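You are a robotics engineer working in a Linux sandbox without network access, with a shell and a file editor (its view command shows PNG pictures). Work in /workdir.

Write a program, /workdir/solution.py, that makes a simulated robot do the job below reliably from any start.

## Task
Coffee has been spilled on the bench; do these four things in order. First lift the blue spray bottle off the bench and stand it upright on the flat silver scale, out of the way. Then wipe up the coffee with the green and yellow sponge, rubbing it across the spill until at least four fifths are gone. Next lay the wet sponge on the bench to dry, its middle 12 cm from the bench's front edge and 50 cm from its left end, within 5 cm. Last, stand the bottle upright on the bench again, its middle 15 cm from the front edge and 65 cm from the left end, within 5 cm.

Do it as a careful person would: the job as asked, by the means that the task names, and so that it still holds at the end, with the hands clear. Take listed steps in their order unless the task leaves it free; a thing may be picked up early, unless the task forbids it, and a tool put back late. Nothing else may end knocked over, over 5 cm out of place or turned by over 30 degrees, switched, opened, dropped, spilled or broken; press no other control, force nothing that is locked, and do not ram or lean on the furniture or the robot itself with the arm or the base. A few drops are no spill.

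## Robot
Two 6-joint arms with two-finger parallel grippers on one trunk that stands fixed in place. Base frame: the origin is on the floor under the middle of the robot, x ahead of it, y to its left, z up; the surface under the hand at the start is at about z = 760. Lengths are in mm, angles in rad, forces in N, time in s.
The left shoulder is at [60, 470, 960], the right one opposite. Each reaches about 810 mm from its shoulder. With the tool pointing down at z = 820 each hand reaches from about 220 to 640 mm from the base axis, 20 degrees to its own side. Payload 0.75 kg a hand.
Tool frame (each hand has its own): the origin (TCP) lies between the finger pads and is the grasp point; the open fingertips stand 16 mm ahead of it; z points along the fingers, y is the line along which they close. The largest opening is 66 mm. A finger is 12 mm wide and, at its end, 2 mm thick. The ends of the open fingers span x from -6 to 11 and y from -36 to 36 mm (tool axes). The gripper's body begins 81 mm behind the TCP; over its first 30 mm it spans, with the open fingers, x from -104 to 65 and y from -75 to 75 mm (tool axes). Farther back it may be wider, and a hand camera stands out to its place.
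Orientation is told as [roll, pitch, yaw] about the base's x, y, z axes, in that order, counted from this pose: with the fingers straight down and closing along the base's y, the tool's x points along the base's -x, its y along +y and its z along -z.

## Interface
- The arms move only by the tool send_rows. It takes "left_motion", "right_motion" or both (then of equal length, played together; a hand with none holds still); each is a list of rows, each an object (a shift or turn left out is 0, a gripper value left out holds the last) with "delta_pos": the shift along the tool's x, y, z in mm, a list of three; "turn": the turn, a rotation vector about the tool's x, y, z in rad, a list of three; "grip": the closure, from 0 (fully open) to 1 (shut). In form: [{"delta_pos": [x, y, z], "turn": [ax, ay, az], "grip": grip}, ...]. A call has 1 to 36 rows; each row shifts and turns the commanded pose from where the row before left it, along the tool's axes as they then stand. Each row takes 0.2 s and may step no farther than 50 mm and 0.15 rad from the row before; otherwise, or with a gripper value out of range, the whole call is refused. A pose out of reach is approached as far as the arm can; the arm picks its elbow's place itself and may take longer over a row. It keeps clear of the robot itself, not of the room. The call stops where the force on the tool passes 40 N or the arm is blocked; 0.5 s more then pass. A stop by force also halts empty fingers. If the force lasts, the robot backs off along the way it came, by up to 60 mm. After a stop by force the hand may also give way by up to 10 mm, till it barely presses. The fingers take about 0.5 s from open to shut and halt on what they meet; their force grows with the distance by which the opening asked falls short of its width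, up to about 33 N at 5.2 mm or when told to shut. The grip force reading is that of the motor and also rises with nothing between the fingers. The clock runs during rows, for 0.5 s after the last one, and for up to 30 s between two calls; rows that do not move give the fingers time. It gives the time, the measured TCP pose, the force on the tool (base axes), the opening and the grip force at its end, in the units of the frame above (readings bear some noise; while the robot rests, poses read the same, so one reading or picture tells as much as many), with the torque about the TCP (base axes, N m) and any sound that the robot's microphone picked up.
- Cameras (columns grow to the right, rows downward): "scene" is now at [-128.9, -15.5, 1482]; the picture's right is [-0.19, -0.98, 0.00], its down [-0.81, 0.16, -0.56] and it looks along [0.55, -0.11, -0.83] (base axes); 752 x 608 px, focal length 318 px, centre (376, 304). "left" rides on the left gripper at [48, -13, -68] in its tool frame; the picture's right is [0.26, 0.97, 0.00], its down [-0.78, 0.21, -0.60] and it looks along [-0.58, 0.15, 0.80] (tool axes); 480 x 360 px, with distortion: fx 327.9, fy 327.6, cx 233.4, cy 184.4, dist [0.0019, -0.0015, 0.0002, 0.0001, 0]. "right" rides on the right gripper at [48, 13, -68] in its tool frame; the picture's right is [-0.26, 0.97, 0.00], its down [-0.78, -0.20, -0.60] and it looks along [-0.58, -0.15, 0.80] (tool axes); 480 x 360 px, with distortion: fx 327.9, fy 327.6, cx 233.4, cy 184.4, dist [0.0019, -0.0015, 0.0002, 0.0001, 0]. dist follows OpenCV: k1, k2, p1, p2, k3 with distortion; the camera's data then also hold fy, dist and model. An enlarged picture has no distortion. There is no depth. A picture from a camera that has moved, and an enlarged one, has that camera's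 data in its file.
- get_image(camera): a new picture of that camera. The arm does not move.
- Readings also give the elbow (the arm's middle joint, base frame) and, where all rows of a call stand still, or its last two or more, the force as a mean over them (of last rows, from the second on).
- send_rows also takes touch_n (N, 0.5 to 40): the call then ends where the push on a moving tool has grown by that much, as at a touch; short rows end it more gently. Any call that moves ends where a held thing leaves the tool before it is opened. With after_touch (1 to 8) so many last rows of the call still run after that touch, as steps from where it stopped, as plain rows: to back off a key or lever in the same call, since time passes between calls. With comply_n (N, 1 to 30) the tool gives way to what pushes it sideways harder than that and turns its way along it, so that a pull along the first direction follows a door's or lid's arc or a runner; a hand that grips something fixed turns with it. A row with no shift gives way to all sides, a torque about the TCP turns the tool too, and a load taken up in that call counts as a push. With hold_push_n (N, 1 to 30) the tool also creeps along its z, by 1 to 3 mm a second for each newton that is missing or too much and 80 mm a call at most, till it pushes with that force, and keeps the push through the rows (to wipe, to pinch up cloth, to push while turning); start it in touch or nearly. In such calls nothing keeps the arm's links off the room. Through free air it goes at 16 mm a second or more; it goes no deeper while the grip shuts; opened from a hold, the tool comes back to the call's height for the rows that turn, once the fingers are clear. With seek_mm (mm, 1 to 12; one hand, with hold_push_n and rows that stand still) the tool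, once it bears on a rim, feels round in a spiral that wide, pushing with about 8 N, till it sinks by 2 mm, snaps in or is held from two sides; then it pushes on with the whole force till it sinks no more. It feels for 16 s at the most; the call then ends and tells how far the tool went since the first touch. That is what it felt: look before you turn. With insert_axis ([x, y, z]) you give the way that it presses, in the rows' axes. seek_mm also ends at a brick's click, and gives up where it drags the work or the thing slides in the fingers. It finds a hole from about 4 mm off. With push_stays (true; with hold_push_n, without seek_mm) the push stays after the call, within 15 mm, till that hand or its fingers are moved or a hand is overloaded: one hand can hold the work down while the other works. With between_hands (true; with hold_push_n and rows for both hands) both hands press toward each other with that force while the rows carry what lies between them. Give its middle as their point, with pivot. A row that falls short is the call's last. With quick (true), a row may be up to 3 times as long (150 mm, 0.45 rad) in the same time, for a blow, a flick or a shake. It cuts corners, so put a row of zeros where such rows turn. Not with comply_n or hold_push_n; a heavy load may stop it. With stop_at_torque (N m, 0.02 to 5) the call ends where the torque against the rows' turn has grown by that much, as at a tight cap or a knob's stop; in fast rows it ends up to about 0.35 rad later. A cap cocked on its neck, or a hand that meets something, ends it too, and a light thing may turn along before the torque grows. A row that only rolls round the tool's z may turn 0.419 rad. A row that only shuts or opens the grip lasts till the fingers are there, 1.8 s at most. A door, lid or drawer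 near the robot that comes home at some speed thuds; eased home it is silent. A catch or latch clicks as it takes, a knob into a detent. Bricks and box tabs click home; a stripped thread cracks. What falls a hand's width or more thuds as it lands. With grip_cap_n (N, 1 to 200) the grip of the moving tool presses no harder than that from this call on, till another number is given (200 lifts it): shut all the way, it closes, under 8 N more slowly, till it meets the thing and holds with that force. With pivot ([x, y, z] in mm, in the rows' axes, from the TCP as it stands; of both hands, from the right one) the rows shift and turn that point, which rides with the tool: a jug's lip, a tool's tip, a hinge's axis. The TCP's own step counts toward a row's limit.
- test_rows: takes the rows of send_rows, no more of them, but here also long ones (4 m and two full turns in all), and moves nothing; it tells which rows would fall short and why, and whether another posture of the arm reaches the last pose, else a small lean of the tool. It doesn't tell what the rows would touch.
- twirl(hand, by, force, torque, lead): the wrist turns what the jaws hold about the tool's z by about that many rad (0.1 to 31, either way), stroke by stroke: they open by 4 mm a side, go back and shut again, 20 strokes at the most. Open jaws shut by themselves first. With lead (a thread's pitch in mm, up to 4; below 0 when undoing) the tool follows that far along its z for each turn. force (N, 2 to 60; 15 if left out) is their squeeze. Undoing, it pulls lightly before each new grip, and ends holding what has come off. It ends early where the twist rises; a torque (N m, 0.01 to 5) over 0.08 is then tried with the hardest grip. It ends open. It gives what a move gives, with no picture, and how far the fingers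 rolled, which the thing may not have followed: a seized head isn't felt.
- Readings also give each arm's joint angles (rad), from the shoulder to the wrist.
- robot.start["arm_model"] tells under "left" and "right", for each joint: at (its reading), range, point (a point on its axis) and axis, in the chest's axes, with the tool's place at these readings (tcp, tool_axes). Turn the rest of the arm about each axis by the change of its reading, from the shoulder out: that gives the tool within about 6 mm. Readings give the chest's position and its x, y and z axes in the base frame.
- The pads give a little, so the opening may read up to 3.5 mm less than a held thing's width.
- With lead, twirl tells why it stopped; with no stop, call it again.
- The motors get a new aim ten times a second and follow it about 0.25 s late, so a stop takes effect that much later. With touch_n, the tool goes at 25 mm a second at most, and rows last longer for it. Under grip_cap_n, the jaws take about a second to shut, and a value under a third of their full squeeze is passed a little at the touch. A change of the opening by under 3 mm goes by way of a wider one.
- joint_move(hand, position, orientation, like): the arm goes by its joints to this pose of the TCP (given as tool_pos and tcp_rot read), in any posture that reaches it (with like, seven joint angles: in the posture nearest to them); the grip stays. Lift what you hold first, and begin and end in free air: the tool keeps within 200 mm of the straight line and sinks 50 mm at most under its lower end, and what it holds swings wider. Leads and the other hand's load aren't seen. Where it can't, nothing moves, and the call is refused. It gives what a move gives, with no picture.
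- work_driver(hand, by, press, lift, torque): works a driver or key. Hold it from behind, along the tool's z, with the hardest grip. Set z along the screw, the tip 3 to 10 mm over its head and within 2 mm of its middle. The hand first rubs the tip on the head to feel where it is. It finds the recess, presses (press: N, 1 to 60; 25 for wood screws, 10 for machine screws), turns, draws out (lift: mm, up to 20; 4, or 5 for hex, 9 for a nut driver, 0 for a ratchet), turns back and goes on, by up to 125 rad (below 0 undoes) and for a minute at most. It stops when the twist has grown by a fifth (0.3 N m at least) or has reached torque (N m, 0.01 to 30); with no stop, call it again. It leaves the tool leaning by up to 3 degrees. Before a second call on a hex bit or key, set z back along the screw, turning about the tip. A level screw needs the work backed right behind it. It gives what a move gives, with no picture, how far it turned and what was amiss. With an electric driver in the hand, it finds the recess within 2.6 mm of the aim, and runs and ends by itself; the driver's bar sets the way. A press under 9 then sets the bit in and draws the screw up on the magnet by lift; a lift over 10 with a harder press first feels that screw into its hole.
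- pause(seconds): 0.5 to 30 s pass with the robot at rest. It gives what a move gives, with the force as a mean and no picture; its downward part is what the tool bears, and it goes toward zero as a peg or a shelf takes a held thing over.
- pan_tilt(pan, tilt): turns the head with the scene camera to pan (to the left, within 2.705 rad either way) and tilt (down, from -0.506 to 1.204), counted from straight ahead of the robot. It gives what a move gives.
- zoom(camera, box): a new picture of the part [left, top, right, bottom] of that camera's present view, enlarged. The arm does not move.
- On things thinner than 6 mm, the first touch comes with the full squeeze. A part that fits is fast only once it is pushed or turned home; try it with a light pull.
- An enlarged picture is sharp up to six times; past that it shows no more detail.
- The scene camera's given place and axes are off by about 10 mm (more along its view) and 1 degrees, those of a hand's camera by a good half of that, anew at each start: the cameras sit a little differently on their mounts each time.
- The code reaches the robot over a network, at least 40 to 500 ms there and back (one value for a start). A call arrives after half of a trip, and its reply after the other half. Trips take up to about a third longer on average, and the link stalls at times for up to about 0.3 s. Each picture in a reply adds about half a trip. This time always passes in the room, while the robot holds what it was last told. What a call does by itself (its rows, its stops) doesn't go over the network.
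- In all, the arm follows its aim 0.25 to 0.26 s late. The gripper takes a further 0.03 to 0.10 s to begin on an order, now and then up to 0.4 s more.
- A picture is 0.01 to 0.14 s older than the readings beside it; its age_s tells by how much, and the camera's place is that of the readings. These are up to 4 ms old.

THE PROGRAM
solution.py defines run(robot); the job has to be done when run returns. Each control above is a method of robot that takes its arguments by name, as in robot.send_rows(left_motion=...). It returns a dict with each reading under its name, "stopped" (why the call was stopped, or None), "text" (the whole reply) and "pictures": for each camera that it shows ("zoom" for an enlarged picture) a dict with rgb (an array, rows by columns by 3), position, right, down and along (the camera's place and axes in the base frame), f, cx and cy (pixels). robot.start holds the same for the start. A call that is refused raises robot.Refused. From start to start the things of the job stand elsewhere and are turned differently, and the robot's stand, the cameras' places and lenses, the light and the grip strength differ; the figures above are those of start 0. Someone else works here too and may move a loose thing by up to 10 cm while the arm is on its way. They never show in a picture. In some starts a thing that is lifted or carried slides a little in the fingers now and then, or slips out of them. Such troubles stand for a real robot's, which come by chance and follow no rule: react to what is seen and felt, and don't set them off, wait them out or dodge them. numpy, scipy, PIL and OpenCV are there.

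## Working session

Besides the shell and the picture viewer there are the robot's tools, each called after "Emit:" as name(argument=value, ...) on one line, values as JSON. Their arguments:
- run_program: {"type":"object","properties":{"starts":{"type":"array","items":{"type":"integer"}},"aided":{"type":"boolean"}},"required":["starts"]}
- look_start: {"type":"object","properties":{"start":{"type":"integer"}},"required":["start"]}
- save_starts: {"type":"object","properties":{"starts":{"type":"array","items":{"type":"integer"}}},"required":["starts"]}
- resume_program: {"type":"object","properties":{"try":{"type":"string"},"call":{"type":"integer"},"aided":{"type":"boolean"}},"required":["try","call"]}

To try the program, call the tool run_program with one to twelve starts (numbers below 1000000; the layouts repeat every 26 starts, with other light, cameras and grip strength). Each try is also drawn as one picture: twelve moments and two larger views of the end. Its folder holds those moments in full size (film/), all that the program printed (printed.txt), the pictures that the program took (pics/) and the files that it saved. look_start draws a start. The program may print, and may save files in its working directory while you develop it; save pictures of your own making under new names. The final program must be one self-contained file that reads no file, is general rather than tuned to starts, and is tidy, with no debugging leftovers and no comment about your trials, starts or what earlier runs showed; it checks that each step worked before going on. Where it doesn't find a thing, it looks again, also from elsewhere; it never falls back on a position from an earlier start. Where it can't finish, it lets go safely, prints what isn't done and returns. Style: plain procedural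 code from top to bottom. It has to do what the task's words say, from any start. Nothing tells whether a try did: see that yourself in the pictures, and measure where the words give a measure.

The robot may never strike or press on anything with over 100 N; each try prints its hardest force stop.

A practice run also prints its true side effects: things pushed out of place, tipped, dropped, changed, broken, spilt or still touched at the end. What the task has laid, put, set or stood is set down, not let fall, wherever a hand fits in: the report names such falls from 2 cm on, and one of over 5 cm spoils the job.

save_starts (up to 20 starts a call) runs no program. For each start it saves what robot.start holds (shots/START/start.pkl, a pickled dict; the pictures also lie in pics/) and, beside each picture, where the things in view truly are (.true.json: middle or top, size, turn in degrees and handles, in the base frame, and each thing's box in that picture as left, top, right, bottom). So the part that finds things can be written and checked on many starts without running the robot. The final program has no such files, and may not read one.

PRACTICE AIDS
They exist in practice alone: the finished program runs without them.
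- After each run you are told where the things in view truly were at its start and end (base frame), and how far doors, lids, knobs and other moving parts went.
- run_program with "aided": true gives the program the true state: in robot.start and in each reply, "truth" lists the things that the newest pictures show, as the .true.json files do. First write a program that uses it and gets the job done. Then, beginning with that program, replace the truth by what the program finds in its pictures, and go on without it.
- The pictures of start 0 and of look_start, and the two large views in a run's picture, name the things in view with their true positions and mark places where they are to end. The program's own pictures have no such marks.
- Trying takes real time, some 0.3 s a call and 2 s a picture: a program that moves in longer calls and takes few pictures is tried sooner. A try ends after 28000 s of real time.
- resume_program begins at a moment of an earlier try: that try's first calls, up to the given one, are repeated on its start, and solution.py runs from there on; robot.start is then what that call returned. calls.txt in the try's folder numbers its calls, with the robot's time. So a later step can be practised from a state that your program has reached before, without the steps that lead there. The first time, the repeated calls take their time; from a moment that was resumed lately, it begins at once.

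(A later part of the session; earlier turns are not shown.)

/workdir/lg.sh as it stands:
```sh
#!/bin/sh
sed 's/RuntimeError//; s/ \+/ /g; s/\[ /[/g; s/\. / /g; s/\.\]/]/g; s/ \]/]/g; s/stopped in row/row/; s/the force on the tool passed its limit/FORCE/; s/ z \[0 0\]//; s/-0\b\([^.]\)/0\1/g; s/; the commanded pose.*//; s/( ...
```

Emit:
run_program(starts=[76,77,78,79,80,81,82,83,84,85,86,87])

```text
start 76: the program ran to its end; ended at 183 s after 116 calls; force stops 0; side effects: none; picture: runs/044_start76/film.png
truly, at the start (base frame, mm): glass cleaner bottle middle [411.0, -5.0, 872.0], turned -89.0 degrees; flat digital scale pan top [378.0, -200.0, 778.0], turned -90.0 degrees; bench sponge middle [322.0, 187.0, 776.0]; bench front top [410.0, -350.0, 760.0], turned -90.0 degrees; glass cleaner bottle trigger middle [410.0, 26.0, 940.0], turned to -0.0 degrees (shut 0.0, open 20.0); flat digital scale middle [360.0, -200.0, 769.0], turned -90.0 degrees; flat digital scale tare button middle [274.0, -255.0, 779.0], slid to -0.0 (shut 0.0, open 2.0); thin hex bolt middle [516.0, -42.0, 768.0], turned -12.0 degrees; black hex nut middle [520.0, -83.0, 767.0], turned -70.0 degrees; pen middle [525.0, 100.0, 765.0], turned -94.0 degrees; undersize washer middle [519.0, -122.0, 765.0], turned -90.0 degrees; blue goods tray middle [540.0, -80.0, 771.0], turned -90.0 degrees; ink pad middle [528.0, 310.0, 767.0], turned -90.0 degrees; long hex bolt middle [560.0, -40.0, 769.0], turned 10.0 degrees; large washer middle [560.0, -120.0, 765.0], turned -90.0 degrees; count key middle [625.0, 181.0, 804.0], slid to -0.0 (shut 0.0, open 4.0)
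truly, at the end (base frame, mm): glass cleaner bottle middle [366.0, 1.0, 872.0], turned -118.0 degrees; flat digital scale pan top [378.0, -200.0, 778.0], turned -90.0 degrees; bench sponge middle [338.0, 149.0, 776.0]; bench front top [410.0, -350.0, 760.0], turned -90.0 degrees; blue dust cloth middle [350.0, 489.0, 764.0], its own corners [[234.0, 593.0, 764.0], [245.0, 376.0, 763.0], [463.0, 387.0, 767.0], [453.0, 602.0, 765.0]], 100% lying open; flat digital scale tare button middle [274.0, -255.0, 779.0], slid to -0.0 (shut 0.0, open 2.0); old yellow lot card middle [528.0, 520.0, 760.0], its own corners [[493.0, 585.0, 760.0], [487.0, 458.0, 760.0], [563.0, 454.0, 760.0], [569.0, 581.0, 760.0]], 100% lying open; ink pad middle [528.0, 310.0, 767.0], turned -90.0 degrees; red reject tray middle [594.0, -412.0, 774.0], turned -90.0 degrees; flat digital scale middle [360.0, -200.0, 769.0], turned -90.0 degrees; white lot card middle [620.0, 480.0, 760.0], turned -86.0 degrees; green pass tray middle [594.0, -335.0, 774.0], turned -90.0 degrees
truly, parts that move: glass cleaner bottle trigger turns from 0 (shut) to 20 (open) degrees: -0 at the start, -0 to -0 on the way, -0 at the end; flat digital scale tare button slides from 0 (shut) to 2 (open) mm: -0 at the start, -0 to -0 on the way, -0 at the end; count key slides from 0 (shut) to 4 (open) mm: -0 at the start, -0 to -0 on the way, -0 at the end; ink pad lid turns from 0 (shut) to 182 (open) degrees: 182 at the start, 182 to 182 on the way, 182 at the end; clear lot key slides from 0 (shut) to 4 (open) mm: -0 at the start, -0 to -0 on the way, -0 at the end; add to lot key slides from 0 (shut) to 4 (open) mm: -0 at the start, -0 to -0 on the way, -0 at the end; measure key slides from 0 (shut) to 4 (open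) mm: -0 at the start, -0 to -0 on the way, -0 at the end; main switch turns from -22 (shut) to 22 (open) degrees: 22 at the start, 22 to 22 on the way, 22 at the end
All four steps are done.

start 77: the program ran to its end; ended at 229 s after 149 calls; force stops 0; side effects: none; picture: runs/044_start77/film.png
truly, at the start (base frame, mm): glass cleaner bottle middle [443.0, 30.0, 872.0], turned 83.0 degrees; flat digital scale pan top [378.0, -150.0, 778.0], turned -90.0 degrees; bench sponge middle [349.0, 166.0, 776.0]; bench front top [410.0, -300.0, 760.0], turned -90.0 degrees; glass cleaner bottle trigger middle [439.0, -1.0, 940.0], turned to -0.0 degrees (shut 0.0, open 20.0); flat digital scale middle [360.0, -150.0, 769.0], turned -90.0 degrees; flat digital scale tare button middle [274.0, -205.0, 779.0], slid to -0.0 (shut 0.0, open 2.0); undersize washer middle [519.0, -72.0, 765.0], turned -90.0 degrees; black hex nut middle [520.0, -33.0, 767.0], turned -70.0 degrees; blue goods tray middle [540.0, -30.0, 771.0], turned -90.0 degrees; large washer middle [560.0, -70.0, 765.0], turned -90.0 degrees; long hex bolt middle [560.0, 10.0, 769.0], turned 10.0 degrees; grey console cable middle [635.0, -84.0, 765.0]; clear lot key middle [625.0, 69.0, 804.0], slid to -0.0 (shut 0.0, open 4.0); pen middle [525.0, 150.0, 765.0], turned -94.0 degrees; green pass tray middle [594.0, -285.0, 774.0], turned -90.0 degrees
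truly, at the end (base frame, mm): glass cleaner bottle middle [362.0, 51.0, 872.0], turned 60.0 degrees; flat digital scale pan top [378.0, -150.0, 778.0], turned -90.0 degrees; bench sponge middle [335.0, 195.0, 776.0]; bench front top [410.0, -300.0, 760.0], turned -90.0 degrees; blue dust cloth middle [350.0, 539.0, 764.0], its own corners [[234.0, 643.0, 764.0], [245.0, 426.0, 763.0], [463.0, 437.0, 767.0], [453.0, 652.0, 765.0]], 100% lying open; ink pad middle [528.0, 360.0, 767.0], turned -90.0 degrees; old yellow lot card middle [528.0, 570.0, 760.0], its own corners [[493.0, 635.0, 760.0], [487.0, 509.0, 760.0], [563.0, 505.0, 760.0], [569.0, 631.0, 760.0]], 100% lying open; flat digital scale tare button middle [274.0, -205.0, 779.0], slid to -0.0 (shut 0.0, open 2.0); red reject tray middle [594.0, -362.0, 774.0], turned -90.0 degrees; ink pad lid middle [602.0, 360.0, 765.0], turned to 182.0 degrees (shut 0.0, open 182.0); white lot card middle [620.0, 530.0, 760.0], turned -86.0 degrees
truly, parts that move: glass cleaner bottle trigger turns from 0 (shut) to 20 (open) degrees: -0 at the start, -0 to -0 on the way, -0 at the end; flat digital scale tare button slides from 0 (shut) to 2 (open) mm: -0 at the start, -0 to -0 on the way, -0 at the end; clear lot key slides from 0 (shut) to 4 (open) mm: -0 at the start, -0 to -0 on the way, -0 at the end; ink pad lid turns from 0 (shut) to 182 (open) degrees: 182 at the start, 182 to 182 on the way, 182 at the end; measure key slides from 0 (shut) to 4 (open) mm: -0 at the start, -0 to -0 on the way, -0 at the end; add to lot key slides from 0 (shut) to 4 (open) mm: -0 at the start, -0 to -0 on the way, -0 at the end; count key slides from 0 (shut) to 4 (open) mm: -0 at the start, -0 to -0 on the way, -0 at the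 end; back light switch turns from -22 (shut) to 22 (open) degrees: 22 at the start, 22 to 22 on the way, 22 at the end
All four steps are done.

start 78: the program ran to its end; ended at 252 s after 140 calls; force stops 0; side effects: none; picture: runs/044_start78/film.png
truly, at the start (base frame, mm): glass cleaner bottle middle [436.0, -102.0, 872.0], turned 76.0 degrees; flat digital scale pan top [378.0, -300.0, 778.0], turned -90.0 degrees; bench sponge middle [333.0, 193.0, 776.0]; bench front top [410.0, -450.0, 760.0], turned -90.0 degrees; glass cleaner bottle trigger middle [428.0, -132.0, 940.0], turned to -0.0 degrees (shut 0.0, open 20.0); pen middle [525.0, 0.0, 765.0], turned -94.0 degrees; ink pad middle [528.0, 210.0, 767.0], turned -90.0 degrees; flat digital scale middle [360.0, -300.0, 769.0], turned -90.0 degrees; flat digital scale tare button middle [274.0, -355.0, 779.0], slid to -0.0 (shut 0.0, open 2.0); count key middle [625.0, 81.0, 804.0], slid to -0.0 (shut 0.0, open 4.0); measure key middle [625.0, 27.0, 804.0], slid to -0.0 (shut 0.0, open 4.0); thin hex bolt middle [516.0, -142.0, 768.0], turned -12.0 degrees; ink pad lid middle [602.0, 210.0, 765.0], turned to 182.0 degrees (shut 0.0, open 182.0); black hex nut middle [520.0, -183.0, 767.0], turned -70.0 degrees; add to lot key middle [625.0, -27.0, 804.0], slid to -0.0 (shut 0.0, open 4.0); blue dust cloth middle [350.0, 389.0, 764.0], its own corners [[234.0, 493.0, 764.0], [245.0, 276.0, 763.0], [463.0, 287.0, 767.0], [453.0, 502.0, 765.0]], 100% lying open
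truly, at the end (base frame, mm): glass cleaner bottle middle [368.0, -101.0, 872.0], turned 77.0 degrees; flat digital scale pan top [378.0, -300.0, 778.0], turned -90.0 degrees; bench sponge middle [329.0, 61.0, 776.0]; bench front top [410.0, -450.0, 760.0], turned -90.0 degrees; blue dust cloth middle [350.0, 389.0, 764.0], its own corners [[234.0, 493.0, 764.0], [245.0, 276.0, 763.0], [463.0, 287.0, 767.0], [453.0, 502.0, 765.0]], 100% lying open; flat digital scale tare button middle [274.0, -355.0, 779.0], slid to -0.0 (shut 0.0, open 2.0); flat digital scale middle [360.0, -300.0, 769.0], turned -90.0 degrees; old yellow lot card middle [528.0, 420.0, 760.0], its own corners [[493.0, 485.0, 760.0], [487.0, 358.0, 760.0], [563.0, 354.0, 760.0], [569.0, 481.0, 760.0]], 100% lying open; glass cleaner bottle trigger middle [361.0, -131.0, 940.0], turned to -0.0 degrees (shut 0.0, open 20.0); red reject tray middle [594.0, -512.0, 774.0], turned -90.0 degrees; green pass tray middle [594.0, -435.0, 774.0], turned -90.0 degrees; white lot card middle [620.0, 380.0, 760.0], turned -86.0 degrees; ink pad middle [528.0, 210.0, 767.0], turned -90.0 degrees
truly, parts that move: glass cleaner bottle trigger turns from 0 (shut) to 20 (open) degrees: -0 at the start, -0 to -0 on the way, -0 at the end; flat digital scale tare button slides from 0 (shut) to 2 (open) mm: -0 at the start, -0 to -0 on the way, -0 at the end; count key slides from 0 (shut) to 4 (open) mm: -0 at the start, -0 to -0 on the way, -0 at the end; measure key slides from 0 (shut) to 4 (open) mm: -0 at the start, -0 to -0 on the way, -0 at the end; ink pad lid turns from 0 (shut) to 182 (open) degrees: 182 at the start, 182 to 182 on the way, 182 at the end; add to lot key slides from 0 (shut) to 4 (open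) mm: -0 at the start, -0 to -0 on the way, -0 at the end; clear lot key slides from 0 (shut) to 4 (open) mm: -0 at the start, -0 to -0 on the way, -0 at the end; top lamp switch turns from -22 (shut) to 22 (open) degrees: 22 at the start, 22 to 22 on the way, 22 at the end
All four steps are done.

start 79: the program ran to its end; ended at 204 s after 117 calls; force stops 0; side effects: none; picture: runs/044_start79/film.png
truly, at the start (base frame, mm): glass cleaner bottle middle [422.0, -81.0, 872.0], turned -65.0 degrees; flat digital scale pan top [378.0, -300.0, 778.0], turned -90.0 degrees; bench sponge middle [394.0, 132.0, 776.0]; bench front top [410.0, -450.0, 760.0], turned -90.0 degrees; glass cleaner bottle trigger middle [409.0, -54.0, 940.0], turned to -0.0 degrees (shut 0.0, open 20.0); flat digital scale middle [360.0, -300.0, 769.0], turned -90.0 degrees; flat digital scale tare button middle [274.0, -355.0, 779.0], slid to -0.0 (shut 0.0, open 2.0); undersize washer middle [519.0, -222.0, 765.0], turned -90.0 degrees; black hex nut middle [520.0, -183.0, 767.0], turned -70.0 degrees; thin hex bolt middle [516.0, -142.0, 768.0], turned -12.0 degrees; blue goods tray middle [540.0, -180.0, 771.0], turned -90.0 degrees; large washer middle [560.0, -220.0, 765.0], turned -90.0 degrees; long hex bolt middle [560.0, -140.0, 769.0], turned 10.0 degrees; pen middle [525.0, 0.0, 765.0], turned -94.0 degrees; clear lot key middle [625.0, -81.0, 804.0], slid to -0.0 (shut 0.0, open 4.0); ink pad middle [528.0, 210.0, 767.0], turned -90.0 degrees
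truly, at the end (base frame, mm): glass cleaner bottle middle [370.0, -96.0, 872.0], turned -104.0 degrees; flat digital scale pan top [378.0, -300.0, 778.0], turned -90.0 degrees; bench sponge middle [331.0, 56.0, 776.0]; bench front top [410.0, -450.0, 760.0], turned -90.0 degrees; blue dust cloth middle [350.0, 389.0, 764.0], its own corners [[234.0, 493.0, 764.0], [245.0, 276.0, 763.0], [463.0, 287.0, 767.0], [453.0, 502.0, 765.0]], 100% lying open; flat digital scale tare button middle [274.0, -355.0, 779.0], slid to -0.0 (shut 0.0, open 2.0); flat digital scale middle [360.0, -300.0, 769.0], turned -90.0 degrees; old yellow lot card middle [528.0, 420.0, 760.0], its own corners [[493.0, 485.0, 760.0], [487.0, 359.0, 760.0], [563.0, 355.0, 760.0], [569.0, 481.0, 760.0]], 100% lying open; red reject tray middle [594.0, -512.0, 774.0], turned -90.0 degrees; green pass tray middle [594.0, -435.0, 774.0], turned -90.0 degrees; white lot card middle [620.0, 380.0, 760.0], turned -86.0 degrees; ink pad middle [528.0, 210.0, 767.0], turned -90.0 degrees
truly, parts that move: glass cleaner bottle trigger turns from 0 (shut) to 20 (open) degrees: -0 at the start, -0 to -0 on the way, -0 at the end; flat digital scale tare button slides from 0 (shut) to 2 (open) mm: -0 at the start, -0 to -0 on the way, -0 at the end; clear lot key slides from 0 (shut) to 4 (open) mm: -0 at the start, -0 to -0 on the way, -0 at the end; add to lot key slides from 0 (shut) to 4 (open) mm: -0 at the start, -0 to -0 on the way, -0 at the end; field knob turns from -35 (shut) to 35 (open) degrees: -35 at the start, -35 to -35 on the way, -35 at the end; measure key slides from 0 (shut) to 4 (open) mm: -0 at the start, -0 to -0 on the way, -0 at the end; top lamp switch turns from -22 (shut) to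 22 (open) degrees: 22 at the start, 22 to 22 on the way, 22 at the end; ink pad lid turns from 0 (shut) to 182 (open) degrees: 182 at the start, 182 to 182 on the way, 182 at the end
All four steps are done.

start 80: the program ran to its end; ended at 196 s after 121 calls; force stops 0; side effects: none; picture: runs/044_start80/film.png
truly, at the start (base frame, mm): glass cleaner bottle middle [440.0, 117.0, 872.0], turned -71.0 degrees; flat digital scale pan top [378.0, -100.0, 778.0], turned -90.0 degrees; bench sponge middle [348.0, 229.0, 776.0]; bench front top [410.0, -250.0, 760.0], turned -90.0 degrees; glass cleaner bottle trigger middle [430.0, 146.0, 940.0], turned to -0.0 degrees (shut 0.0, open 20.0); flat digital scale middle [360.0, -100.0, 769.0], turned -90.0 degrees; flat digital scale tare button middle [274.0, -155.0, 779.0], slid to -0.0 (shut 0.0, open 2.0); undersize washer middle [519.0, -22.0, 765.0], turned -90.0 degrees; black hex nut middle [520.0, 17.0, 767.0], turned -70.0 degrees; ink pad middle [528.0, 410.0, 767.0], turned -90.0 degrees; blue goods tray middle [540.0, 20.0, 771.0], turned -90.0 degrees; large washer middle [560.0, -20.0, 765.0], turned -90.0 degrees; count key middle [625.0, 281.0, 804.0], slid to -0.0 (shut 0.0, open 4.0); pen middle [525.0, 200.0, 765.0], turned -94.0 degrees; measure key middle [625.0, 227.0, 804.0], slid to -0.0 (shut 0.0, open 4.0); main switch middle [675.0, 284.0, 832.0], turned to 22.0 degrees (shut -22.0, open 22.0)
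truly, at the end (base frame, mm): glass cleaner bottle middle [364.0, 104.0, 872.0], turned -102.0 degrees; flat digital scale pan top [378.0, -100.0, 778.0], turned -90.0 degrees; bench sponge middle [337.0, 247.0, 776.0]; bench front top [410.0, -250.0, 760.0], turned -90.0 degrees; blue dust cloth middle [350.0, 589.0, 764.0], its own corners [[234.0, 693.0, 764.0], [245.0, 476.0, 763.0], [463.0, 487.0, 767.0], [453.0, 702.0, 765.0]], 100% lying open; glass cleaner bottle trigger middle [370.0, 134.0, 940.0], turned to -0.0 degrees (shut 0.0, open 20.0); ink pad middle [528.0, 410.0, 767.0], turned -90.0 degrees; old yellow lot card middle [528.0, 620.0, 760.0], its own corners [[493.0, 685.0, 760.0], [487.0, 559.0, 760.0], [563.0, 555.0, 760.0], [569.0, 681.0, 760.0]], 100% lying open; ink pad lid middle [602.0, 410.0, 765.0], turned to 182.0 degrees (shut 0.0, open 182.0)
truly, parts that move: glass cleaner bottle trigger turns from 0 (shut) to 20 (open) degrees: -0 at the start, -0 to -0 on the way, -0 at the end; flat digital scale tare button slides from 0 (shut) to 2 (open) mm: -0 at the start, -0 to -0 on the way, -0 at the end; count key slides from 0 (shut) to 4 (open) mm: -0 at the start, -0 to -0 on the way, -0 at the end; measure key slides from 0 (shut) to 4 (open) mm: -0 at the start, -0 to -0 on the way, -0 at the end; main switch turns from -22 (shut) to 22 (open) degrees: 22 at the start, 22 to 22 on the way, 22 at the end; ink pad lid turns from 0 (shut) to 182 (open) degrees: 182 at the start, 182 to 182 on the way, 182 at the end; top lamp switch turns from -22 (shut) to 22 (open) degrees: 22 at the start, 22 to 22 on the way, 22 at the end; back light switch turns from -22 (shut) to 22 (open) degrees: 22 at the start, 22 to 22 on the way, 22 at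 the end
All four steps are done.

start 81: the program ran to its end; ended at 181 s after 118 calls; force stops 0; side effects: none; picture: runs/044_start81/film.png
truly, at the start (base frame, mm): glass cleaner bottle middle [403.0, 18.0, 872.0], turned -83.0 degrees; flat digital scale pan top [378.0, -200.0, 778.0], turned -90.0 degrees; bench sponge middle [374.0, 219.0, 776.0]; bench front top [410.0, -350.0, 760.0], turned -90.0 degrees; glass cleaner bottle trigger middle [399.0, 49.0, 940.0], turned to -0.0 degrees (shut 0.0, open 20.0); flat digital scale middle [360.0, -200.0, 769.0], turned -90.0 degrees; flat digital scale tare button middle [274.0, -255.0, 779.0], slid to -0.0 (shut 0.0, open 2.0); black hex nut middle [520.0, -83.0, 767.0], turned -70.0 degrees; thin hex bolt middle [516.0, -42.0, 768.0], turned -12.0 degrees; undersize washer middle [519.0, -122.0, 765.0], turned -90.0 degrees; blue goods tray middle [540.0, -80.0, 771.0], turned -90.0 degrees; long hex bolt middle [560.0, -40.0, 769.0], turned 10.0 degrees; large washer middle [560.0, -120.0, 765.0], turned -90.0 degrees; pen middle [525.0, 100.0, 765.0], turned -94.0 degrees; clear lot key middle [625.0, 19.0, 804.0], slid to -0.0 (shut 0.0, open 4.0); add to lot key middle [625.0, 73.0, 804.0], slid to -0.0 (shut 0.0, open 4.0)
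truly, at the end (base frame, mm): glass cleaner bottle middle [369.0, 3.0, 872.0], turned -120.0 degrees; flat digital scale pan top [378.0, -200.0, 778.0], turned -90.0 degrees; bench sponge middle [337.0, 150.0, 776.0]; bench front top [410.0, -350.0, 760.0], turned -90.0 degrees; blue dust cloth middle [350.0, 489.0, 764.0], its own corners [[234.0, 593.0, 764.0], [245.0, 376.0, 763.0], [463.0, 387.0, 767.0], [453.0, 602.0, 765.0]], 100% lying open; flat digital scale tare button middle [274.0, -255.0, 779.0], slid to -0.0 (shut 0.0, open 2.0); old yellow lot card middle [528.0, 520.0, 760.0], its own corners [[493.0, 585.0, 760.0], [487.0, 459.0, 760.0], [563.0, 455.0, 760.0], [569.0, 581.0, 760.0]], 100% lying open; ink pad middle [528.0, 310.0, 767.0], turned -90.0 degrees; red reject tray middle [594.0, -412.0, 774.0], turned -90.0 degrees; flat digital scale middle [360.0, -200.0, 769.0], turned -90.0 degrees; green pass tray middle [594.0, -335.0, 774.0], turned -90.0 degrees; white lot card middle [620.0, 480.0, 760.0], turned -86.0 degrees; glass cleaner bottle trigger middle [384.0, 30.0, 940.0], turned to -0.0 degrees (shut 0.0, open 20.0); ink pad lid middle [602.0, 310.0, 765.0], turned to 182.0 degrees (shut 0.0, open 182.0)
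truly, parts that move: glass cleaner bottle trigger turns from 0 (shut) to 20 (open) degrees: -0 at the start, -0 to -0 on the way, -0 at the end; flat digital scale tare button slides from 0 (shut) to 2 (open) mm: -0 at the start, -0 to -0 on the way, -0 at the end; clear lot key slides from 0 (shut) to 4 (open) mm: -0 at the start, -0 to -0 on the way, -0 at the end; add to lot key slides from 0 (shut) to 4 (open) mm: -0 at the start, -0 to -0 on the way, -0 at the end; ink pad lid turns from 0 (shut) to 182 (open) degrees: 182 at the start, 182 to 182 on the way, 182 at the end; measure key slides from 0 (shut) to 4 (open) mm: -0 at the start, -0 to -0 on the way, -0 at the end; count key slides from 0 (shut) to 4 (open) mm: -0 at the start, -0 to -0 on the way, -0 at the end; main switch turns from -22 (shut) to 22 (open) degrees: 22 at the start, 22 to 22 on the way, 22 at the end
All four steps are done.

start 82: the program ran to its end; ended at 184 s after 118 calls; force stops 0; side effects: none; picture: runs/044_start82/film.png
truly, at the start (base frame, mm): glass cleaner bottle middle [424.0, -16.0, 872.0], turned -170.0 degrees; flat digital scale pan top [378.0, -200.0, 778.0], turned -90.0 degrees; bench sponge middle [409.0, 288.0, 776.0]; bench front top [410.0, -350.0, 760.0], turned -90.0 degrees; glass cleaner bottle trigger middle [455.0, -10.0, 940.0], turned to -0.0 degrees (shut 0.0, open 20.0); flat digital scale middle [360.0, -200.0, 769.0], turned -90.0 degrees; flat digital scale tare button middle [274.0, -255.0, 779.0], slid to -0.0 (shut 0.0, open 2.0); black hex nut middle [520.0, -83.0, 767.0], turned -70.0 degrees; undersize washer middle [519.0, -122.0, 765.0], turned -90.0 degrees; thin hex bolt middle [516.0, -42.0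, 768.0], turned -12.0 degrees; blue goods tray middle [540.0, -80.0, 771.0], turned -90.0 degrees; large washer middle [560.0, -120.0, 765.0], turned -90.0 degrees; long hex bolt middle [560.0, -40.0, 769.0], turned 10.0 degrees; pen middle [525.0, 100.0, 765.0], turned -94.0 degrees; clear lot key middle [625.0, 19.0, 804.0], slid to -0.0 (shut 0.0, open 4.0); ink pad middle [528.0, 310.0, 767.0], turned -90.0 degrees
truly, at the end (base frame, mm): glass cleaner bottle middle [373.0, 4.0, 872.0], turned -132.0 degrees; flat digital scale pan top [378.0, -200.0, 778.0], turned -90.0 degrees; bench sponge middle [339.0, 147.0, 776.0]; bench front top [410.0, -350.0, 760.0], turned -90.0 degrees; blue dust cloth middle [350.0, 489.0, 764.0], its own corners [[234.0, 593.0, 764.0], [245.0, 376.0, 763.0], [463.0, 387.0, 767.0], [453.0, 602.0, 765.0]], 100% lying open; flat digital scale tare button middle [274.0, -255.0, 779.0], slid to -0.0 (shut 0.0, open 2.0); old yellow lot card middle [528.0, 520.0, 760.0], its own corners [[493.0, 585.0, 760.0], [487.0, 459.0, 760.0], [563.0, 455.0, 760.0], [569.0, 581.0, 760.0]], 100% lying open; ink pad middle [528.0, 310.0, 767.0], turned -90.0 degrees; red reject tray middle [594.0, -412.0, 774.0], turned -90.0 degrees; flat digital scale middle [360.0, -200.0, 769.0], turned -90.0 degrees; white lot card middle [620.0, 480.0, 760.0], turned -86.0 degrees; ink pad lid middle [602.0, 310.0, 765.0], turned to 182.0 degrees (shut 0.0, open 182.0); green pass tray middle [594.0, -335.0, 774.0], turned -90.0 degrees; glass cleaner bottle trigger middle [393.0, 27.0, 940.0], turned to -0.0 degrees (shut 0.0, open 20.0)
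truly, parts that move: glass cleaner bottle trigger turns from 0 (shut) to 20 (open) degrees: -0 at the start, -0 to -0 on the way, -0 at the end; flat digital scale tare button slides from 0 (shut) to 2 (open) mm: -0 at the start, -0 to -0 on the way, -0 at the end; clear lot key slides from 0 (shut) to 4 (open) mm: -0 at the start, -0 to -0 on the way, -0 at the end; ink pad lid turns from 0 (shut) to 182 (open) degrees: 182 at the start, 182 to 182 on the way, 182 at the end; add to lot key slides from 0 (shut) to 4 (open) mm: -0 at the start, -0 to -0 on the way, -0 at the end; measure key slides from 0 (shut) to 4 (open) mm: -0 at the start, -0 to -0 on the way, -0 at the end; field knob turns from -35 (shut) to 35 (open) degrees: -35 at the start, -35 to -35 on the way, -35 at the end; top lamp switch turns from -22 (shut) to 22 (open) degrees: 22 at the start, 22 to 22 on the way, 22 at the end
All four steps are done.

start 83: the program ran to its end; ended at 250 s after 145 calls; force stops 0; side effects: none; picture: runs/044_start83/film.png
truly, at the start (base frame, mm): glass cleaner bottle middle [420.0, -1.0, 872.0], turned -56.0 degrees; flat digital scale pan top [378.0, -200.0, 778.0], turned -90.0 degrees; bench sponge middle [384.0, 271.0, 776.0]; bench front top [410.0, -350.0, 760.0], turned -90.0 degrees; glass cleaner bottle trigger middle [403.0, 25.0, 940.0], turned to -0.0 degrees (shut 0.0, open 20.0); flat digital scale middle [360.0, -200.0, 769.0], turned -90.0 degrees; flat digital scale tare button middle [274.0, -255.0, 779.0], slid to -0.0 (shut 0.0, open 2.0); black hex nut middle [520.0, -83.0, 767.0], turned -70.0 degrees; undersize washer middle [519.0, -122.0, 765.0], turned -90.0 degrees; thin hex bolt middle [516.0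, -42.0, 768.0], turned -12.0 degrees; blue goods tray middle [540.0, -80.0, 771.0], turned -90.0 degrees; large washer middle [560.0, -120.0, 765.0], turned -90.0 degrees; long hex bolt middle [560.0, -40.0, 769.0], turned 10.0 degrees; ink pad middle [528.0, 310.0, 767.0], turned -90.0 degrees; pen middle [525.0, 100.0, 765.0], turned -94.0 degrees; clear lot key middle [625.0, 19.0, 804.0], slid to -0.0 (shut 0.0, open 4.0)
truly, at the end (base frame, mm): glass cleaner bottle middle [367.0, 4.0, 872.0], turned -118.0 degrees; flat digital scale pan top [378.0, -200.0, 778.0], turned -90.0 degrees; bench sponge middle [336.0, 148.0, 776.0]; bench front top [410.0, -350.0, 760.0], turned -90.0 degrees; blue dust cloth middle [350.0, 489.0, 764.0], its own corners [[234.0, 593.0, 764.0], [245.0, 376.0, 763.0], [463.0, 387.0, 767.0], [453.0, 602.0, 765.0]], 100% lying open; flat digital scale tare button middle [274.0, -255.0, 779.0], slid to -0.0 (shut 0.0, open 2.0); old yellow lot card middle [528.0, 520.0, 760.0], its own corners [[493.0, 585.0, 760.0], [487.0, 459.0, 760.0], [563.0, 455.0, 760.0], [569.0, 581.0, 760.0]], 100% lying open; ink pad middle [528.0, 310.0, 767.0], turned -90.0 degrees; red reject tray middle [594.0, -412.0, 774.0], turned -90.0 degrees; flat digital scale middle [360.0, -200.0, 769.0], turned -90.0 degrees; green pass tray middle [594.0, -335.0, 774.0], turned -90.0 degrees; glass cleaner bottle trigger middle [381.0, 31.0, 940.0], turned to -0.0 degrees (shut 0.0, open 20.0); white lot card middle [620.0, 480.0, 760.0], turned -86.0 degrees
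truly, parts that move: glass cleaner bottle trigger turns from 0 (shut) to 20 (open) degrees: -0 at the start, -0 to -0 on the way, -0 at the end; flat digital scale tare button slides from 0 (shut) to 2 (open) mm: -0 at the start, -0 to -0 on the way, -0 at the end; clear lot key slides from 0 (shut) to 4 (open) mm: -0 at the start, -0 to -0 on the way, -0 at the end; ink pad lid turns from 0 (shut) to 182 (open) degrees: 182 at the start, 182 to 182 on the way, 182 at the end; measure key slides from 0 (shut) to 4 (open) mm: -0 at the start, -0 to -0 on the way, -0 at the end; count key slides from 0 (shut) to 4 (open) mm: -0 at the start, -0 to -0 on the way, -0 at the end; add to lot key slides from 0 (shut) to 4 (open) mm: -0 at the start, -0 to -0 on the way, -0 at the end; back light switch turns from -22 (shut) to 22 (open) degrees: 22 at the start, 22 to 22 on the way, 22 at the end
All four steps are done.

start 84: the program ran to its end; ended at 195 s after 116 calls; force stops 0; side effects: none; picture: runs/044_start84/film.png
truly, at the start (base frame, mm): glass cleaner bottle middle [416.0, -99.0, 872.0], turned -68.0 degrees; flat digital scale pan top [378.0, -300.0, 778.0], turned -90.0 degrees; bench sponge middle [373.0, 217.0, 776.0]; bench front top [410.0, -450.0, 760.0], turned -90.0 degrees; glass cleaner bottle trigger middle [404.0, -71.0, 940.0], turned to -0.0 degrees (shut 0.0, open 20.0); pen middle [525.0, 0.0, 765.0], turned -94.0 degrees; ink pad middle [528.0, 210.0, 767.0], turned -90.0 degrees; flat digital scale middle [360.0, -300.0, 769.0], turned -90.0 degrees; count key middle [625.0, 81.0, 804.0], slid to -0.0 (shut 0.0, open 4.0); flat digital scale tare button middle [274.0, -355.0, 779.0], slid to -0.0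 (shut 0.0, open 2.0); measure key middle [625.0, 27.0, 804.0], slid to -0.0 (shut 0.0, open 4.0); ink pad lid middle [602.0, 210.0, 765.0], turned to 182.0 degrees (shut 0.0, open 182.0); blue dust cloth middle [350.0, 389.0, 764.0], its own corners [[234.0, 493.0, 764.0], [245.0, 276.0, 763.0], [463.0, 287.0, 767.0], [453.0, 502.0, 765.0]], 100% lying open; add to lot key middle [625.0, -27.0, 804.0], slid to -0.0 (shut 0.0, open 4.0); main switch middle [675.0, 84.0, 832.0], turned to 22.0 degrees (shut -22.0, open 22.0); thin hex bolt middle [516.0, -142.0, 768.0], turned -12.0 degrees
truly, at the end (base frame, mm): glass cleaner bottle middle [368.0, -97.0, 872.0], turned -109.0 degrees; flat digital scale pan top [378.0, -300.0, 778.0], turned -90.0 degrees; bench sponge middle [336.0, 50.0, 776.0]; bench front top [410.0, -450.0, 760.0], turned -90.0 degrees; blue dust cloth middle [350.0, 389.0, 764.0], its own corners [[234.0, 493.0, 764.0], [245.0, 276.0, 763.0], [462.0, 286.0, 767.0], [453.0, 502.0, 765.0]], 100% lying open; flat digital scale tare button middle [274.0, -355.0, 779.0], slid to -0.0 (shut 0.0, open 2.0); flat digital scale middle [360.0, -300.0, 769.0], turned -90.0 degrees; old yellow lot card middle [528.0, 420.0, 760.0], its own corners [[493.0, 485.0, 760.0], [487.0, 358.0, 760.0], [563.0, 354.0, 760.0], [569.0, 481.0, 760.0]], 100% lying open; red reject tray middle [594.0, -512.0, 774.0], turned -90.0 degrees; green pass tray middle [594.0, -435.0, 774.0], turned -90.0 degrees; white lot card middle [620.0, 380.0, 760.0], turned -86.0 degrees; ink pad middle [528.0, 210.0, 767.0], turned -90.0 degrees
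truly, parts that move: glass cleaner bottle trigger turns from 0 (shut) to 20 (open) degrees: -0 at the start, -0 to -0 on the way, -0 at the end; count key slides from 0 (shut) to 4 (open) mm: -0 at the start, -0 to -0 on the way, -0 at the end; flat digital scale tare button slides from 0 (shut) to 2 (open) mm: -0 at the start, -0 to -0 on the way, -0 at the end; measure key slides from 0 (shut) to 4 (open) mm: -0 at the start, -0 to -0 on the way, -0 at the end; ink pad lid turns from 0 (shut) to 182 (open) degrees: 182 at the start, 182 to 182 on the way, 182 at the end; add to lot key slides from 0 (shut) to 4 (open) mm: -0 at the start, -0 to -0 on the way, -0 at the end; main switch turns from -22 (shut) to 22 (open) degrees: 22 at the start, 22 to 22 on the way, 22 at the end; clear lot key slides from 0 (shut) to 4 (open) mm: -0 at the start, -0 to -0 on the way, -0 at the end
All four steps are done.

start 85: the program ran to its end; ended at 675 s after 417 calls; force stops 0; side effects: spray tipped; picture: runs/044_start85/film.png
truly, at the start (base frame, mm): glass cleaner bottle middle [429.0, -122.0, 872.0], turned 9.0 degrees; flat digital scale pan top [378.0, -300.0, 778.0], turned -90.0 degrees; bench sponge middle [369.0, 91.0, 776.0]; bench front top [410.0, -450.0, 760.0], turned -90.0 degrees; glass cleaner bottle trigger middle [398.0, -127.0, 940.0], turned to -0.0 degrees (shut 0.0, open 20.0); flat digital scale middle [360.0, -300.0, 769.0], turned -90.0 degrees; flat digital scale tare button middle [274.0, -355.0, 779.0], slid to -0.0 (shut 0.0, open 2.0); undersize washer middle [519.0, -222.0, 765.0], turned -90.0 degrees; black hex nut middle [520.0, -183.0, 767.0], turned -70.0 degrees; pen middle [525.0, 0.0, 765.0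], turned -94.0 degrees; large washer middle [560.0, -220.0, 765.0], turned -90.0 degrees; blue goods tray middle [540.0, -180.0, 771.0], turned -90.0 degrees; thin hex bolt middle [516.0, -142.0, 768.0], turned -12.0 degrees; ink pad middle [528.0, 210.0, 767.0], turned -90.0 degrees; green pass tray middle [594.0, -435.0, 774.0], turned -90.0 degrees; grey console cable middle [635.0, -235.0, 765.0]
truly, at the end (base frame, mm): glass cleaner bottle middle [366.0, -55.0, 794.0], turned -7.0 degrees; flat digital scale pan top [378.0, -300.0, 778.0], turned -90.0 degrees; bench sponge middle [339.0, 62.0, 778.0]; bench front top [410.0, -450.0, 760.0], turned -90.0 degrees; blue dust cloth middle [350.0, 389.0, 764.0], its own corners [[234.0, 493.0, 764.0], [245.0, 276.0, 763.0], [463.0, 287.0, 767.0], [453.0, 502.0, 765.0]], 100% lying open; flat digital scale tare button middle [274.0, -355.0, 779.0], slid to -0.0 (shut 0.0, open 2.0); flat digital scale middle [360.0, -300.0, 769.0], turned -90.0 degrees; old yellow lot card middle [528.0, 420.0, 760.0], its own corners [[493.0, 485.0, 760.0], [487.0, 358.0, 760.0], [563.0, 354.0, 760.0], [569.0, 481.0, 760.0]], 100% lying open; red reject tray middle [594.0, -512.0, 774.0], turned -90.0 degrees; green pass tray middle [594.0, -435.0, 774.0], turned -90.0 degrees; ink pad middle [528.0, 210.0, 767.0], turned -90.0 degrees; white lot card middle [620.0, 380.0, 760.0], turned -86.0 degrees
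truly, parts that move: glass cleaner bottle trigger turns from 0 (shut) to 20 (open) degrees: -0 at the start, -0 to -0 on the way, -0 at the end; flat digital scale tare button slides from 0 (shut) to 2 (open) mm: -0 at the start, -0 to -0 on the way, -0 at the end; clear lot key slides from 0 (shut) to 4 (open) mm: -0 at the start, -0 to -0 on the way, -0 at the end; add to lot key slides from 0 (shut) to 4 (open) mm: -0 at the start, -0 to -0 on the way, -0 at the end; field knob turns from -35 (shut) to 35 (open) degrees: -35 at the start, -35 to -35 on the way, -35 at the end; measure key slides from 0 (shut) to 4 (open) mm: -0 at the start, -0 to -0 on the way, -0 at the end; top lamp switch turns from -22 (shut) to 22 (open) degrees: 22 at the start, 22 to 22 on the way, 22 at the end; count key slides from 0 (shut) to 4 (open) mm: -0 at the start, -0 to -0 on the way, -0 at the end
Starting afresh, as the right arm was stopped: stopped in row 12 (right hand): the held thing left the tool; t
Starting afresh, as the bottle is not where it was seen
Starting afresh, as the bottle is not where it was seen
Starting afresh, as the bottle is not where it was seen
Starting afresh, as the bottle is not where it was seen
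Starting afresh, as the bottle is not where it was seen
Starting afresh, as the bottle is not where it was seen
Starting afresh, as the bottle is not where it was seen
Starting afresh, as the bottle is not where it was seen
Starting afresh, as the bottle is not where it was seen
Not done: stand the bottle in its place; see that both are still in their places

start 86: the program ran to its end; ended at 212 s after 115 calls; force stops 0; side effects: none; picture: runs/044_start86/film.png
truly, at the start (base frame, mm): glass cleaner bottle middle [417.0, -135.0, 872.0], turned -65.0 degrees; flat digital scale pan top [378.0, -300.0, 778.0], turned -90.0 degrees; bench sponge middle [340.0, 191.0, 776.0]; bench front top [410.0, -450.0, 760.0], turned -90.0 degrees; glass cleaner bottle trigger middle [405.0, -108.0, 940.0], turned to -0.0 degrees (shut 0.0, open 20.0); flat digital scale middle [360.0, -300.0, 769.0], turned -90.0 degrees; flat digital scale tare button middle [274.0, -355.0, 779.0], slid to -0.0 (shut 0.0, open 2.0); undersize washer middle [519.0, -222.0, 765.0], turned -90.0 degrees; black hex nut middle [520.0, -183.0, 767.0], turned -70.0 degrees; thin hex bolt middle [516.0, -142.0, 768.0], turned -12.0 degrees; blue goods tray middle [540.0, -180.0, 771.0], turned -90.0 degrees; large washer middle [560.0, -220.0, 765.0], turned -90.0 degrees; long hex bolt middle [560.0, -140.0, 769.0], turned 10.0 degrees; clear lot key middle [625.0, -81.0, 804.0], slid to -0.0 (shut 0.0, open 4.0); pen middle [525.0, 0.0, 765.0], turned -94.0 degrees; grey console cable middle [635.0, -235.0, 765.0]
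truly, at the end (base frame, mm): glass cleaner bottle middle [370.0, -94.0, 872.0], turned -119.0 degrees; flat digital scale pan top [378.0, -300.0, 778.0], turned -90.0 degrees; bench sponge middle [332.0, 56.0, 776.0]; bench front top [410.0, -450.0, 760.0], turned -90.0 degrees; blue dust cloth middle [350.0, 389.0, 764.0], its own corners [[234.0, 493.0, 764.0], [245.0, 276.0, 763.0], [463.0, 287.0, 767.0], [453.0, 502.0, 765.0]], 100% lying open; flat digital scale tare button middle [274.0, -355.0, 779.0], slid to -0.0 (shut 0.0, open 2.0); flat digital scale middle [360.0, -300.0, 769.0], turned -90.0 degrees; old yellow lot card middle [528.0, 420.0, 760.0], its own corners [[493.0, 485.0, 760.0], [487.0, 358.0, 760.0], [563.0, 354.0, 760.0], [569.0, 481.0, 760.0]], 100% lying open; red reject tray middle [594.0, -512.0, 774.0], turned -90.0 degrees; green pass tray middle [594.0, -435.0, 774.0], turned -90.0 degrees; ink pad middle [528.0, 210.0, 767.0], turned -90.0 degrees; white lot card middle [620.0, 380.0, 760.0], turned -86.0 degrees
truly, parts that move: glass cleaner bottle trigger turns from 0 (shut) to 20 (open) degrees: -0 at the start, -0 to -0 on the way, -0 at the end; flat digital scale tare button slides from 0 (shut) to 2 (open) mm: -0 at the start, -0 to -0 on the way, -0 at the end; clear lot key slides from 0 (shut) to 4 (open) mm: -0 at the start, -0 to -0 on the way, -0 at the end; add to lot key slides from 0 (shut) to 4 (open) mm: -0 at the start, -0 to -0 on the way, -0 at the end; field knob turns from -35 (shut) to 35 (open) degrees: -35 at the start, -35 to -35 on the way, -35 at the end; measure key slides from 0 (shut) to 4 (open) mm: -0 at the start, -0 to -0 on the way, -0 at the end; ink pad lid turns from 0 (shut) to 182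 (open) degrees: 182 at the start, 182 to 182 on the way, 182 at the end; count key slides from 0 (shut) to 4 (open) mm: -0 at the start, -0 to -0 on the way, -0 at the end
All four steps are done.

start 87: the program ran to its end; ended at 183 s after 117 calls; force stops 0; side effects: none; picture: runs/044_start87/film.png
truly, at the start (base frame, mm): glass cleaner bottle middle [425.0, -37.0, 872.0], turned -4.0 degrees; flat digital scale pan top [378.0, -200.0, 778.0], turned -90.0 degrees; bench sponge middle [422.0, 88.0, 776.0]; bench front top [410.0, -350.0, 760.0], turned -90.0 degrees; glass cleaner bottle trigger middle [394.0, -35.0, 940.0], turned to -0.0 degrees (shut 0.0, open 20.0); flat digital scale middle [360.0, -200.0, 769.0], turned -90.0 degrees; flat digital scale tare button middle [274.0, -255.0, 779.0], slid to -0.0 (shut 0.0, open 2.0); pen middle [525.0, 100.0, 765.0], turned -94.0 degrees; undersize washer middle [519.0, -122.0, 765.0], turned -90.0 degrees; black hex nut middle [520.0, -83.0, 767.0], turned -70.0 degrees; measure key middle [625.0, 127.0, 804.0], slid to -0.0 (shut 0.0, open 4.0); count key middle [625.0, 181.0, 804.0], slid to -0.0 (shut 0.0, open 4.0); add to lot key middle [625.0, 73.0, 804.0], slid to -0.0 (shut 0.0, open 4.0); ink pad middle [528.0, 310.0, 767.0], turned -90.0 degrees; blue goods tray middle [540.0, -80.0, 771.0], turned -90.0 degrees; large washer middle [560.0, -120.0, 765.0], turned -90.0 degrees
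truly, at the end (base frame, mm): glass cleaner bottle middle [370.0, 0.0, 872.0], turned 46.0 degrees; flat digital scale pan top [378.0, -200.0, 778.0], turned -90.0 degrees; bench sponge middle [338.0, 149.0, 776.0]; bench front top [410.0, -350.0, 760.0], turned -90.0 degrees; blue dust cloth middle [350.0, 489.0, 764.0], its own corners [[234.0, 593.0, 764.0], [245.0, 376.0, 763.0], [463.0, 387.0, 767.0], [453.0, 602.0, 765.0]], 100% lying open; flat digital scale tare button middle [274.0, -255.0, 779.0], slid to -0.0 (shut 0.0, open 2.0); old yellow lot card middle [528.0, 520.0, 760.0], its own corners [[493.0, 585.0, 760.0], [487.0, 458.0, 760.0], [563.0, 454.0, 760.0], [569.0, 581.0, 760.0]], 100% lying open; ink pad middle [528.0, 310.0, 767.0], turned -90.0 degrees; red reject tray middle [594.0, -412.0, 774.0], turned -90.0 degrees; flat digital scale middle [360.0, -200.0, 769.0], turned -90.0 degrees; white lot card middle [620.0, 480.0, 760.0], turned -86.0 degrees; ink pad lid middle [602.0, 310.0, 765.0], turned to 182.0 degrees (shut 0.0, open 182.0); green pass tray middle [594.0, -335.0, 774.0], turned -90.0 degrees
truly, parts that move: glass cleaner bottle trigger turns from 0 (shut) to 20 (open) degrees: -0 at the start, -0 to -0 on the way, -0 at the end; flat digital scale tare button slides from 0 (shut) to 2 (open) mm: -0 at the start, -0 to -0 on the way, -0 at the end; measure key slides from 0 (shut) to 4 (open) mm: -0 at the start, -0 to -0 on the way, -0 at the end; count key slides from 0 (shut) to 4 (open) mm: -0 at the start, -0 to -0 on the way, -0 at the end; add to lot key slides from 0 (shut) to 4 (open) mm: -0 at the start, -0 to -0 on the way, -0 at the end; ink pad lid turns from 0 (shut) to 182 (open) degrees: 182 at the start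, 182 to 182 on the way, 182 at the end; clear lot key slides from 0 (shut) to 4 (open) mm: -0 at the start, -0 to -0 on the way, -0 at the end; field knob turns from -35 (shut) to 35 (open) degrees: -35 at the start, -35 to -35 on the way, -35 at the end
All four steps are done.
```

```bash
cd /workdir; ./lg.sh 044_start85 | awk '/find_bottle/{n++} n>=3' | head -48
```

```text
[143.3 c88] find_bottle -> ([378 -291.9 778], <yaw -165.2>) fit14 q [88 68] 
[143.3 c88] plan_carry -> ((right, 3.14, 0.33, 0.52), [369 -101 760]) 
[149.1 c89] move r at [230.2 -263 1035.1] err [-0.5 0.9 -4.9] rot 1.4 w 362 F [-4 -10 -5] op 65.5
[149.1 c90] measure -> ([391.4 -293.9 777.6], <yaw -164.0 z [-0.7 0.4]>) d [13.3 -2 -0.4] in tool [-139 0.8 101.4] fit15 q [90 82] 
[152.3 c91] move r at [298.7 -297.6 1025.8] err [-0.9 1.3 -0.1] rot 0.2 w 345 F [0 1 8] op 65.5
[152.3 c92] measure -> ([389.3 -293 776], <yaw -164.2 z [-0.5 1]>) d [-2.1 0.9 -1.6] in tool [-68.6 -20 71.1] fit16 q [87 39] 
[155.3 c93] move r at [330.2 -308.9 1026.8] err [-2.2 -0.6 -1.9] rot 0.5 w 361 F [-11 -5 -5] op 65.5
[157.8 c94] move r at [387.8 -293.1 988.3] err [0.4 0.4 1.3] rot 0.5 w 377 F [-9 -5 -2] op 65.5
[159.2 c95] set_grip -> 23.80 [388.6 -293.4 988.4] 32.2
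[159.2 c96] sight -> ([379.3 -293.8 778], <yaw -164.1 z [0 0]>) d [-9.8 -6.7 0] fit17 q [96 68] 
[160.5 c97] move r at [386.4 -293.6 993.9] err [-2.2 -0.2 -6.5] rot 1.1 w 382 F [0 2 -15] op 23.8
[161.8 c98] move r at [388.8 -294.5 1015.1] err [0.2 -1.1 2.7] rot 0.3 w 394 F [1 3 -15] op 23.8
[161.8 c99] sight -> ([380.5 -295.8 804], <yaw -164.4 z [0 0]>) d [1 -0.9 -0.7] fit18 q [96 76] 
[165.3 c100] send RAISED ('the right arm was stopped: row 12 (right hand): the held thing left the tool
[165.3 c100] move RAISED ('the right arm was stopped: row 12 (right hand): the held thing left the tool
[165.3 c100] PRINT Starting afresh, as the right arm was stopped: row 12 (right hand): the held thing left the tool
[166.7 c101] set_grip -> 66.10 [383.5 -156.1 1007] 0.0
[168.3 c102] move r at [367.1 -163.8 1075.1] err [-0.5 -1.6 7.3] rot 1.1 w 479 F [0 0 -8] op 66.1
[172.6 c103] move r at [308.5 -499.6 1065.4] err [-1.5 0.4 -4.6] rot 1.1 w 395 F [-11 2 -8] op 66.1
[172.6 c103] let_go 
[195.6 c127] move l at [357.8 368.3 1069.8] err [-2.2 -1.7 -0.2] rot 0.5 w 441 F [-11 5 -9] op 66.1
[200.4 c129] move l at [307.6 451.1 1072.5] err [-2.4 1.1 2.5] rot 1.1 w 398 F [11 -2 4] op 66.1
[208.0 c130] move r at [360.1 -321.3 1068.8] err [0.1 -1.3 -1.2] rot 1.1 w 457 F [-12 -7 -8] op 66.1
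[213.6 c132] move r at [309.1 -498.6 1070.8] err [-0.9 1.4 0.8] rot 1.4 w 398 F [13 0 8] op 66.1
[213.6 c132] find_bottle -> ([365.1 -126.3 760], <yaw -111.8>) fit19 q [40 64] 
[213.6 c132] plan_carry -> ((right, 3.14, 0.50, 1.05), [369 -101 760]) 
[221.5 c133] move r at [415.6 -270.3 1015.6] err [3.1 -1.6 -6.4] rot 1.2 w 473 F [-14 -6 -5] op 66.1
[221.5 c134] measure RAISED ('the bottle is not where it was seen') fit20 q [24 58] 
[221.5 c134] PRINT Starting afresh, as the bottle is not where it was seen
[223.8 c135] set_grip -> 66.10 [415.9 -270 1016] 0.1
[225.5 c136] move r at [420.6 -284.2 1076.7] err [-0.9 0.2 -0.3] rot 0.2 w 507 F [-17 -5 -10] op 66.1
[232.4 c137] move r at [307.6 -500.8 1072.6] err [-2.4 -0.8 2.6] rot 1.2 w 398 F [13 0 6] op 66.1
[232.4 c137] let_go 
[257.2 c162] move l at [366.2 369.4 1066.1] err [6.2 -0.6 -3.9] rot 0.7 w 446 F [-8 3 -4] op 66.1
[262.1 c164] move l at [308.6 450.3 1073] err [-1.4 0.3 3] rot 0.8 w 399 F [11 -2 3] op 66.1
[269.4 c165] move r at [362.5 -319.8 1065.4] err [2.5 0.2 -4.6] rot 1.2 w 458 F [-10 -5 -5] op 66.1
[274.8 c167] move r at [309 -499.6 1072.3] err [-1 0.4 2.3] rot 1.3 w 399 F [12 -1 6] op 66.1
[274.8 c167] find_bottle -> ([365.5 -127.2 760], <yaw -110.5>) fit21 q [39 64] 
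[274.8 c167] plan_carry -> ((right, 3.14, 0.17, 1.05), [369 -101 760]) 
[279.9 c168] move r at [225.6 -176.9 1016.5] err [2.6 -2.6 -5.5] rot 1.6 w 388 F [-3 -12 -4] op 66.1
[279.9 c169] measure RAISED ('the bottle is not where it was seen') fit22 q [0 46] 
[279.9 c169] PRINT Starting afresh, as the bottle is not where it was seen
[281.8 c170] set_grip -> 66.10 [225.5 -176.3 1017.2] 0.0
[283.6 c171] move r at [209.5 -182 1079.4] err [-1 -2.1 1.2] rot 0.6 w 422 F [2 2 -8] op 66.1
[287.7 c172] move r at [309.8 -497.6 1063.8] err [-0.2 2.4 -6.2] rot 1.5 w 397 F [-10 2 -9] op 66.1
[287.7 c172] let_go 
[312.8 c197] move l at [365.6 369.9 1065.3] err [5.6 -0.1 -4.7] rot 0.7 w 445 F [-11 5 -6] op 66.1
[317.7 c199] move l at [307.2 448.4 1071.6] err [-2.8 -1.6 1.6] rot 0.6 w 397 F [12 -2 4] op 66.1
```

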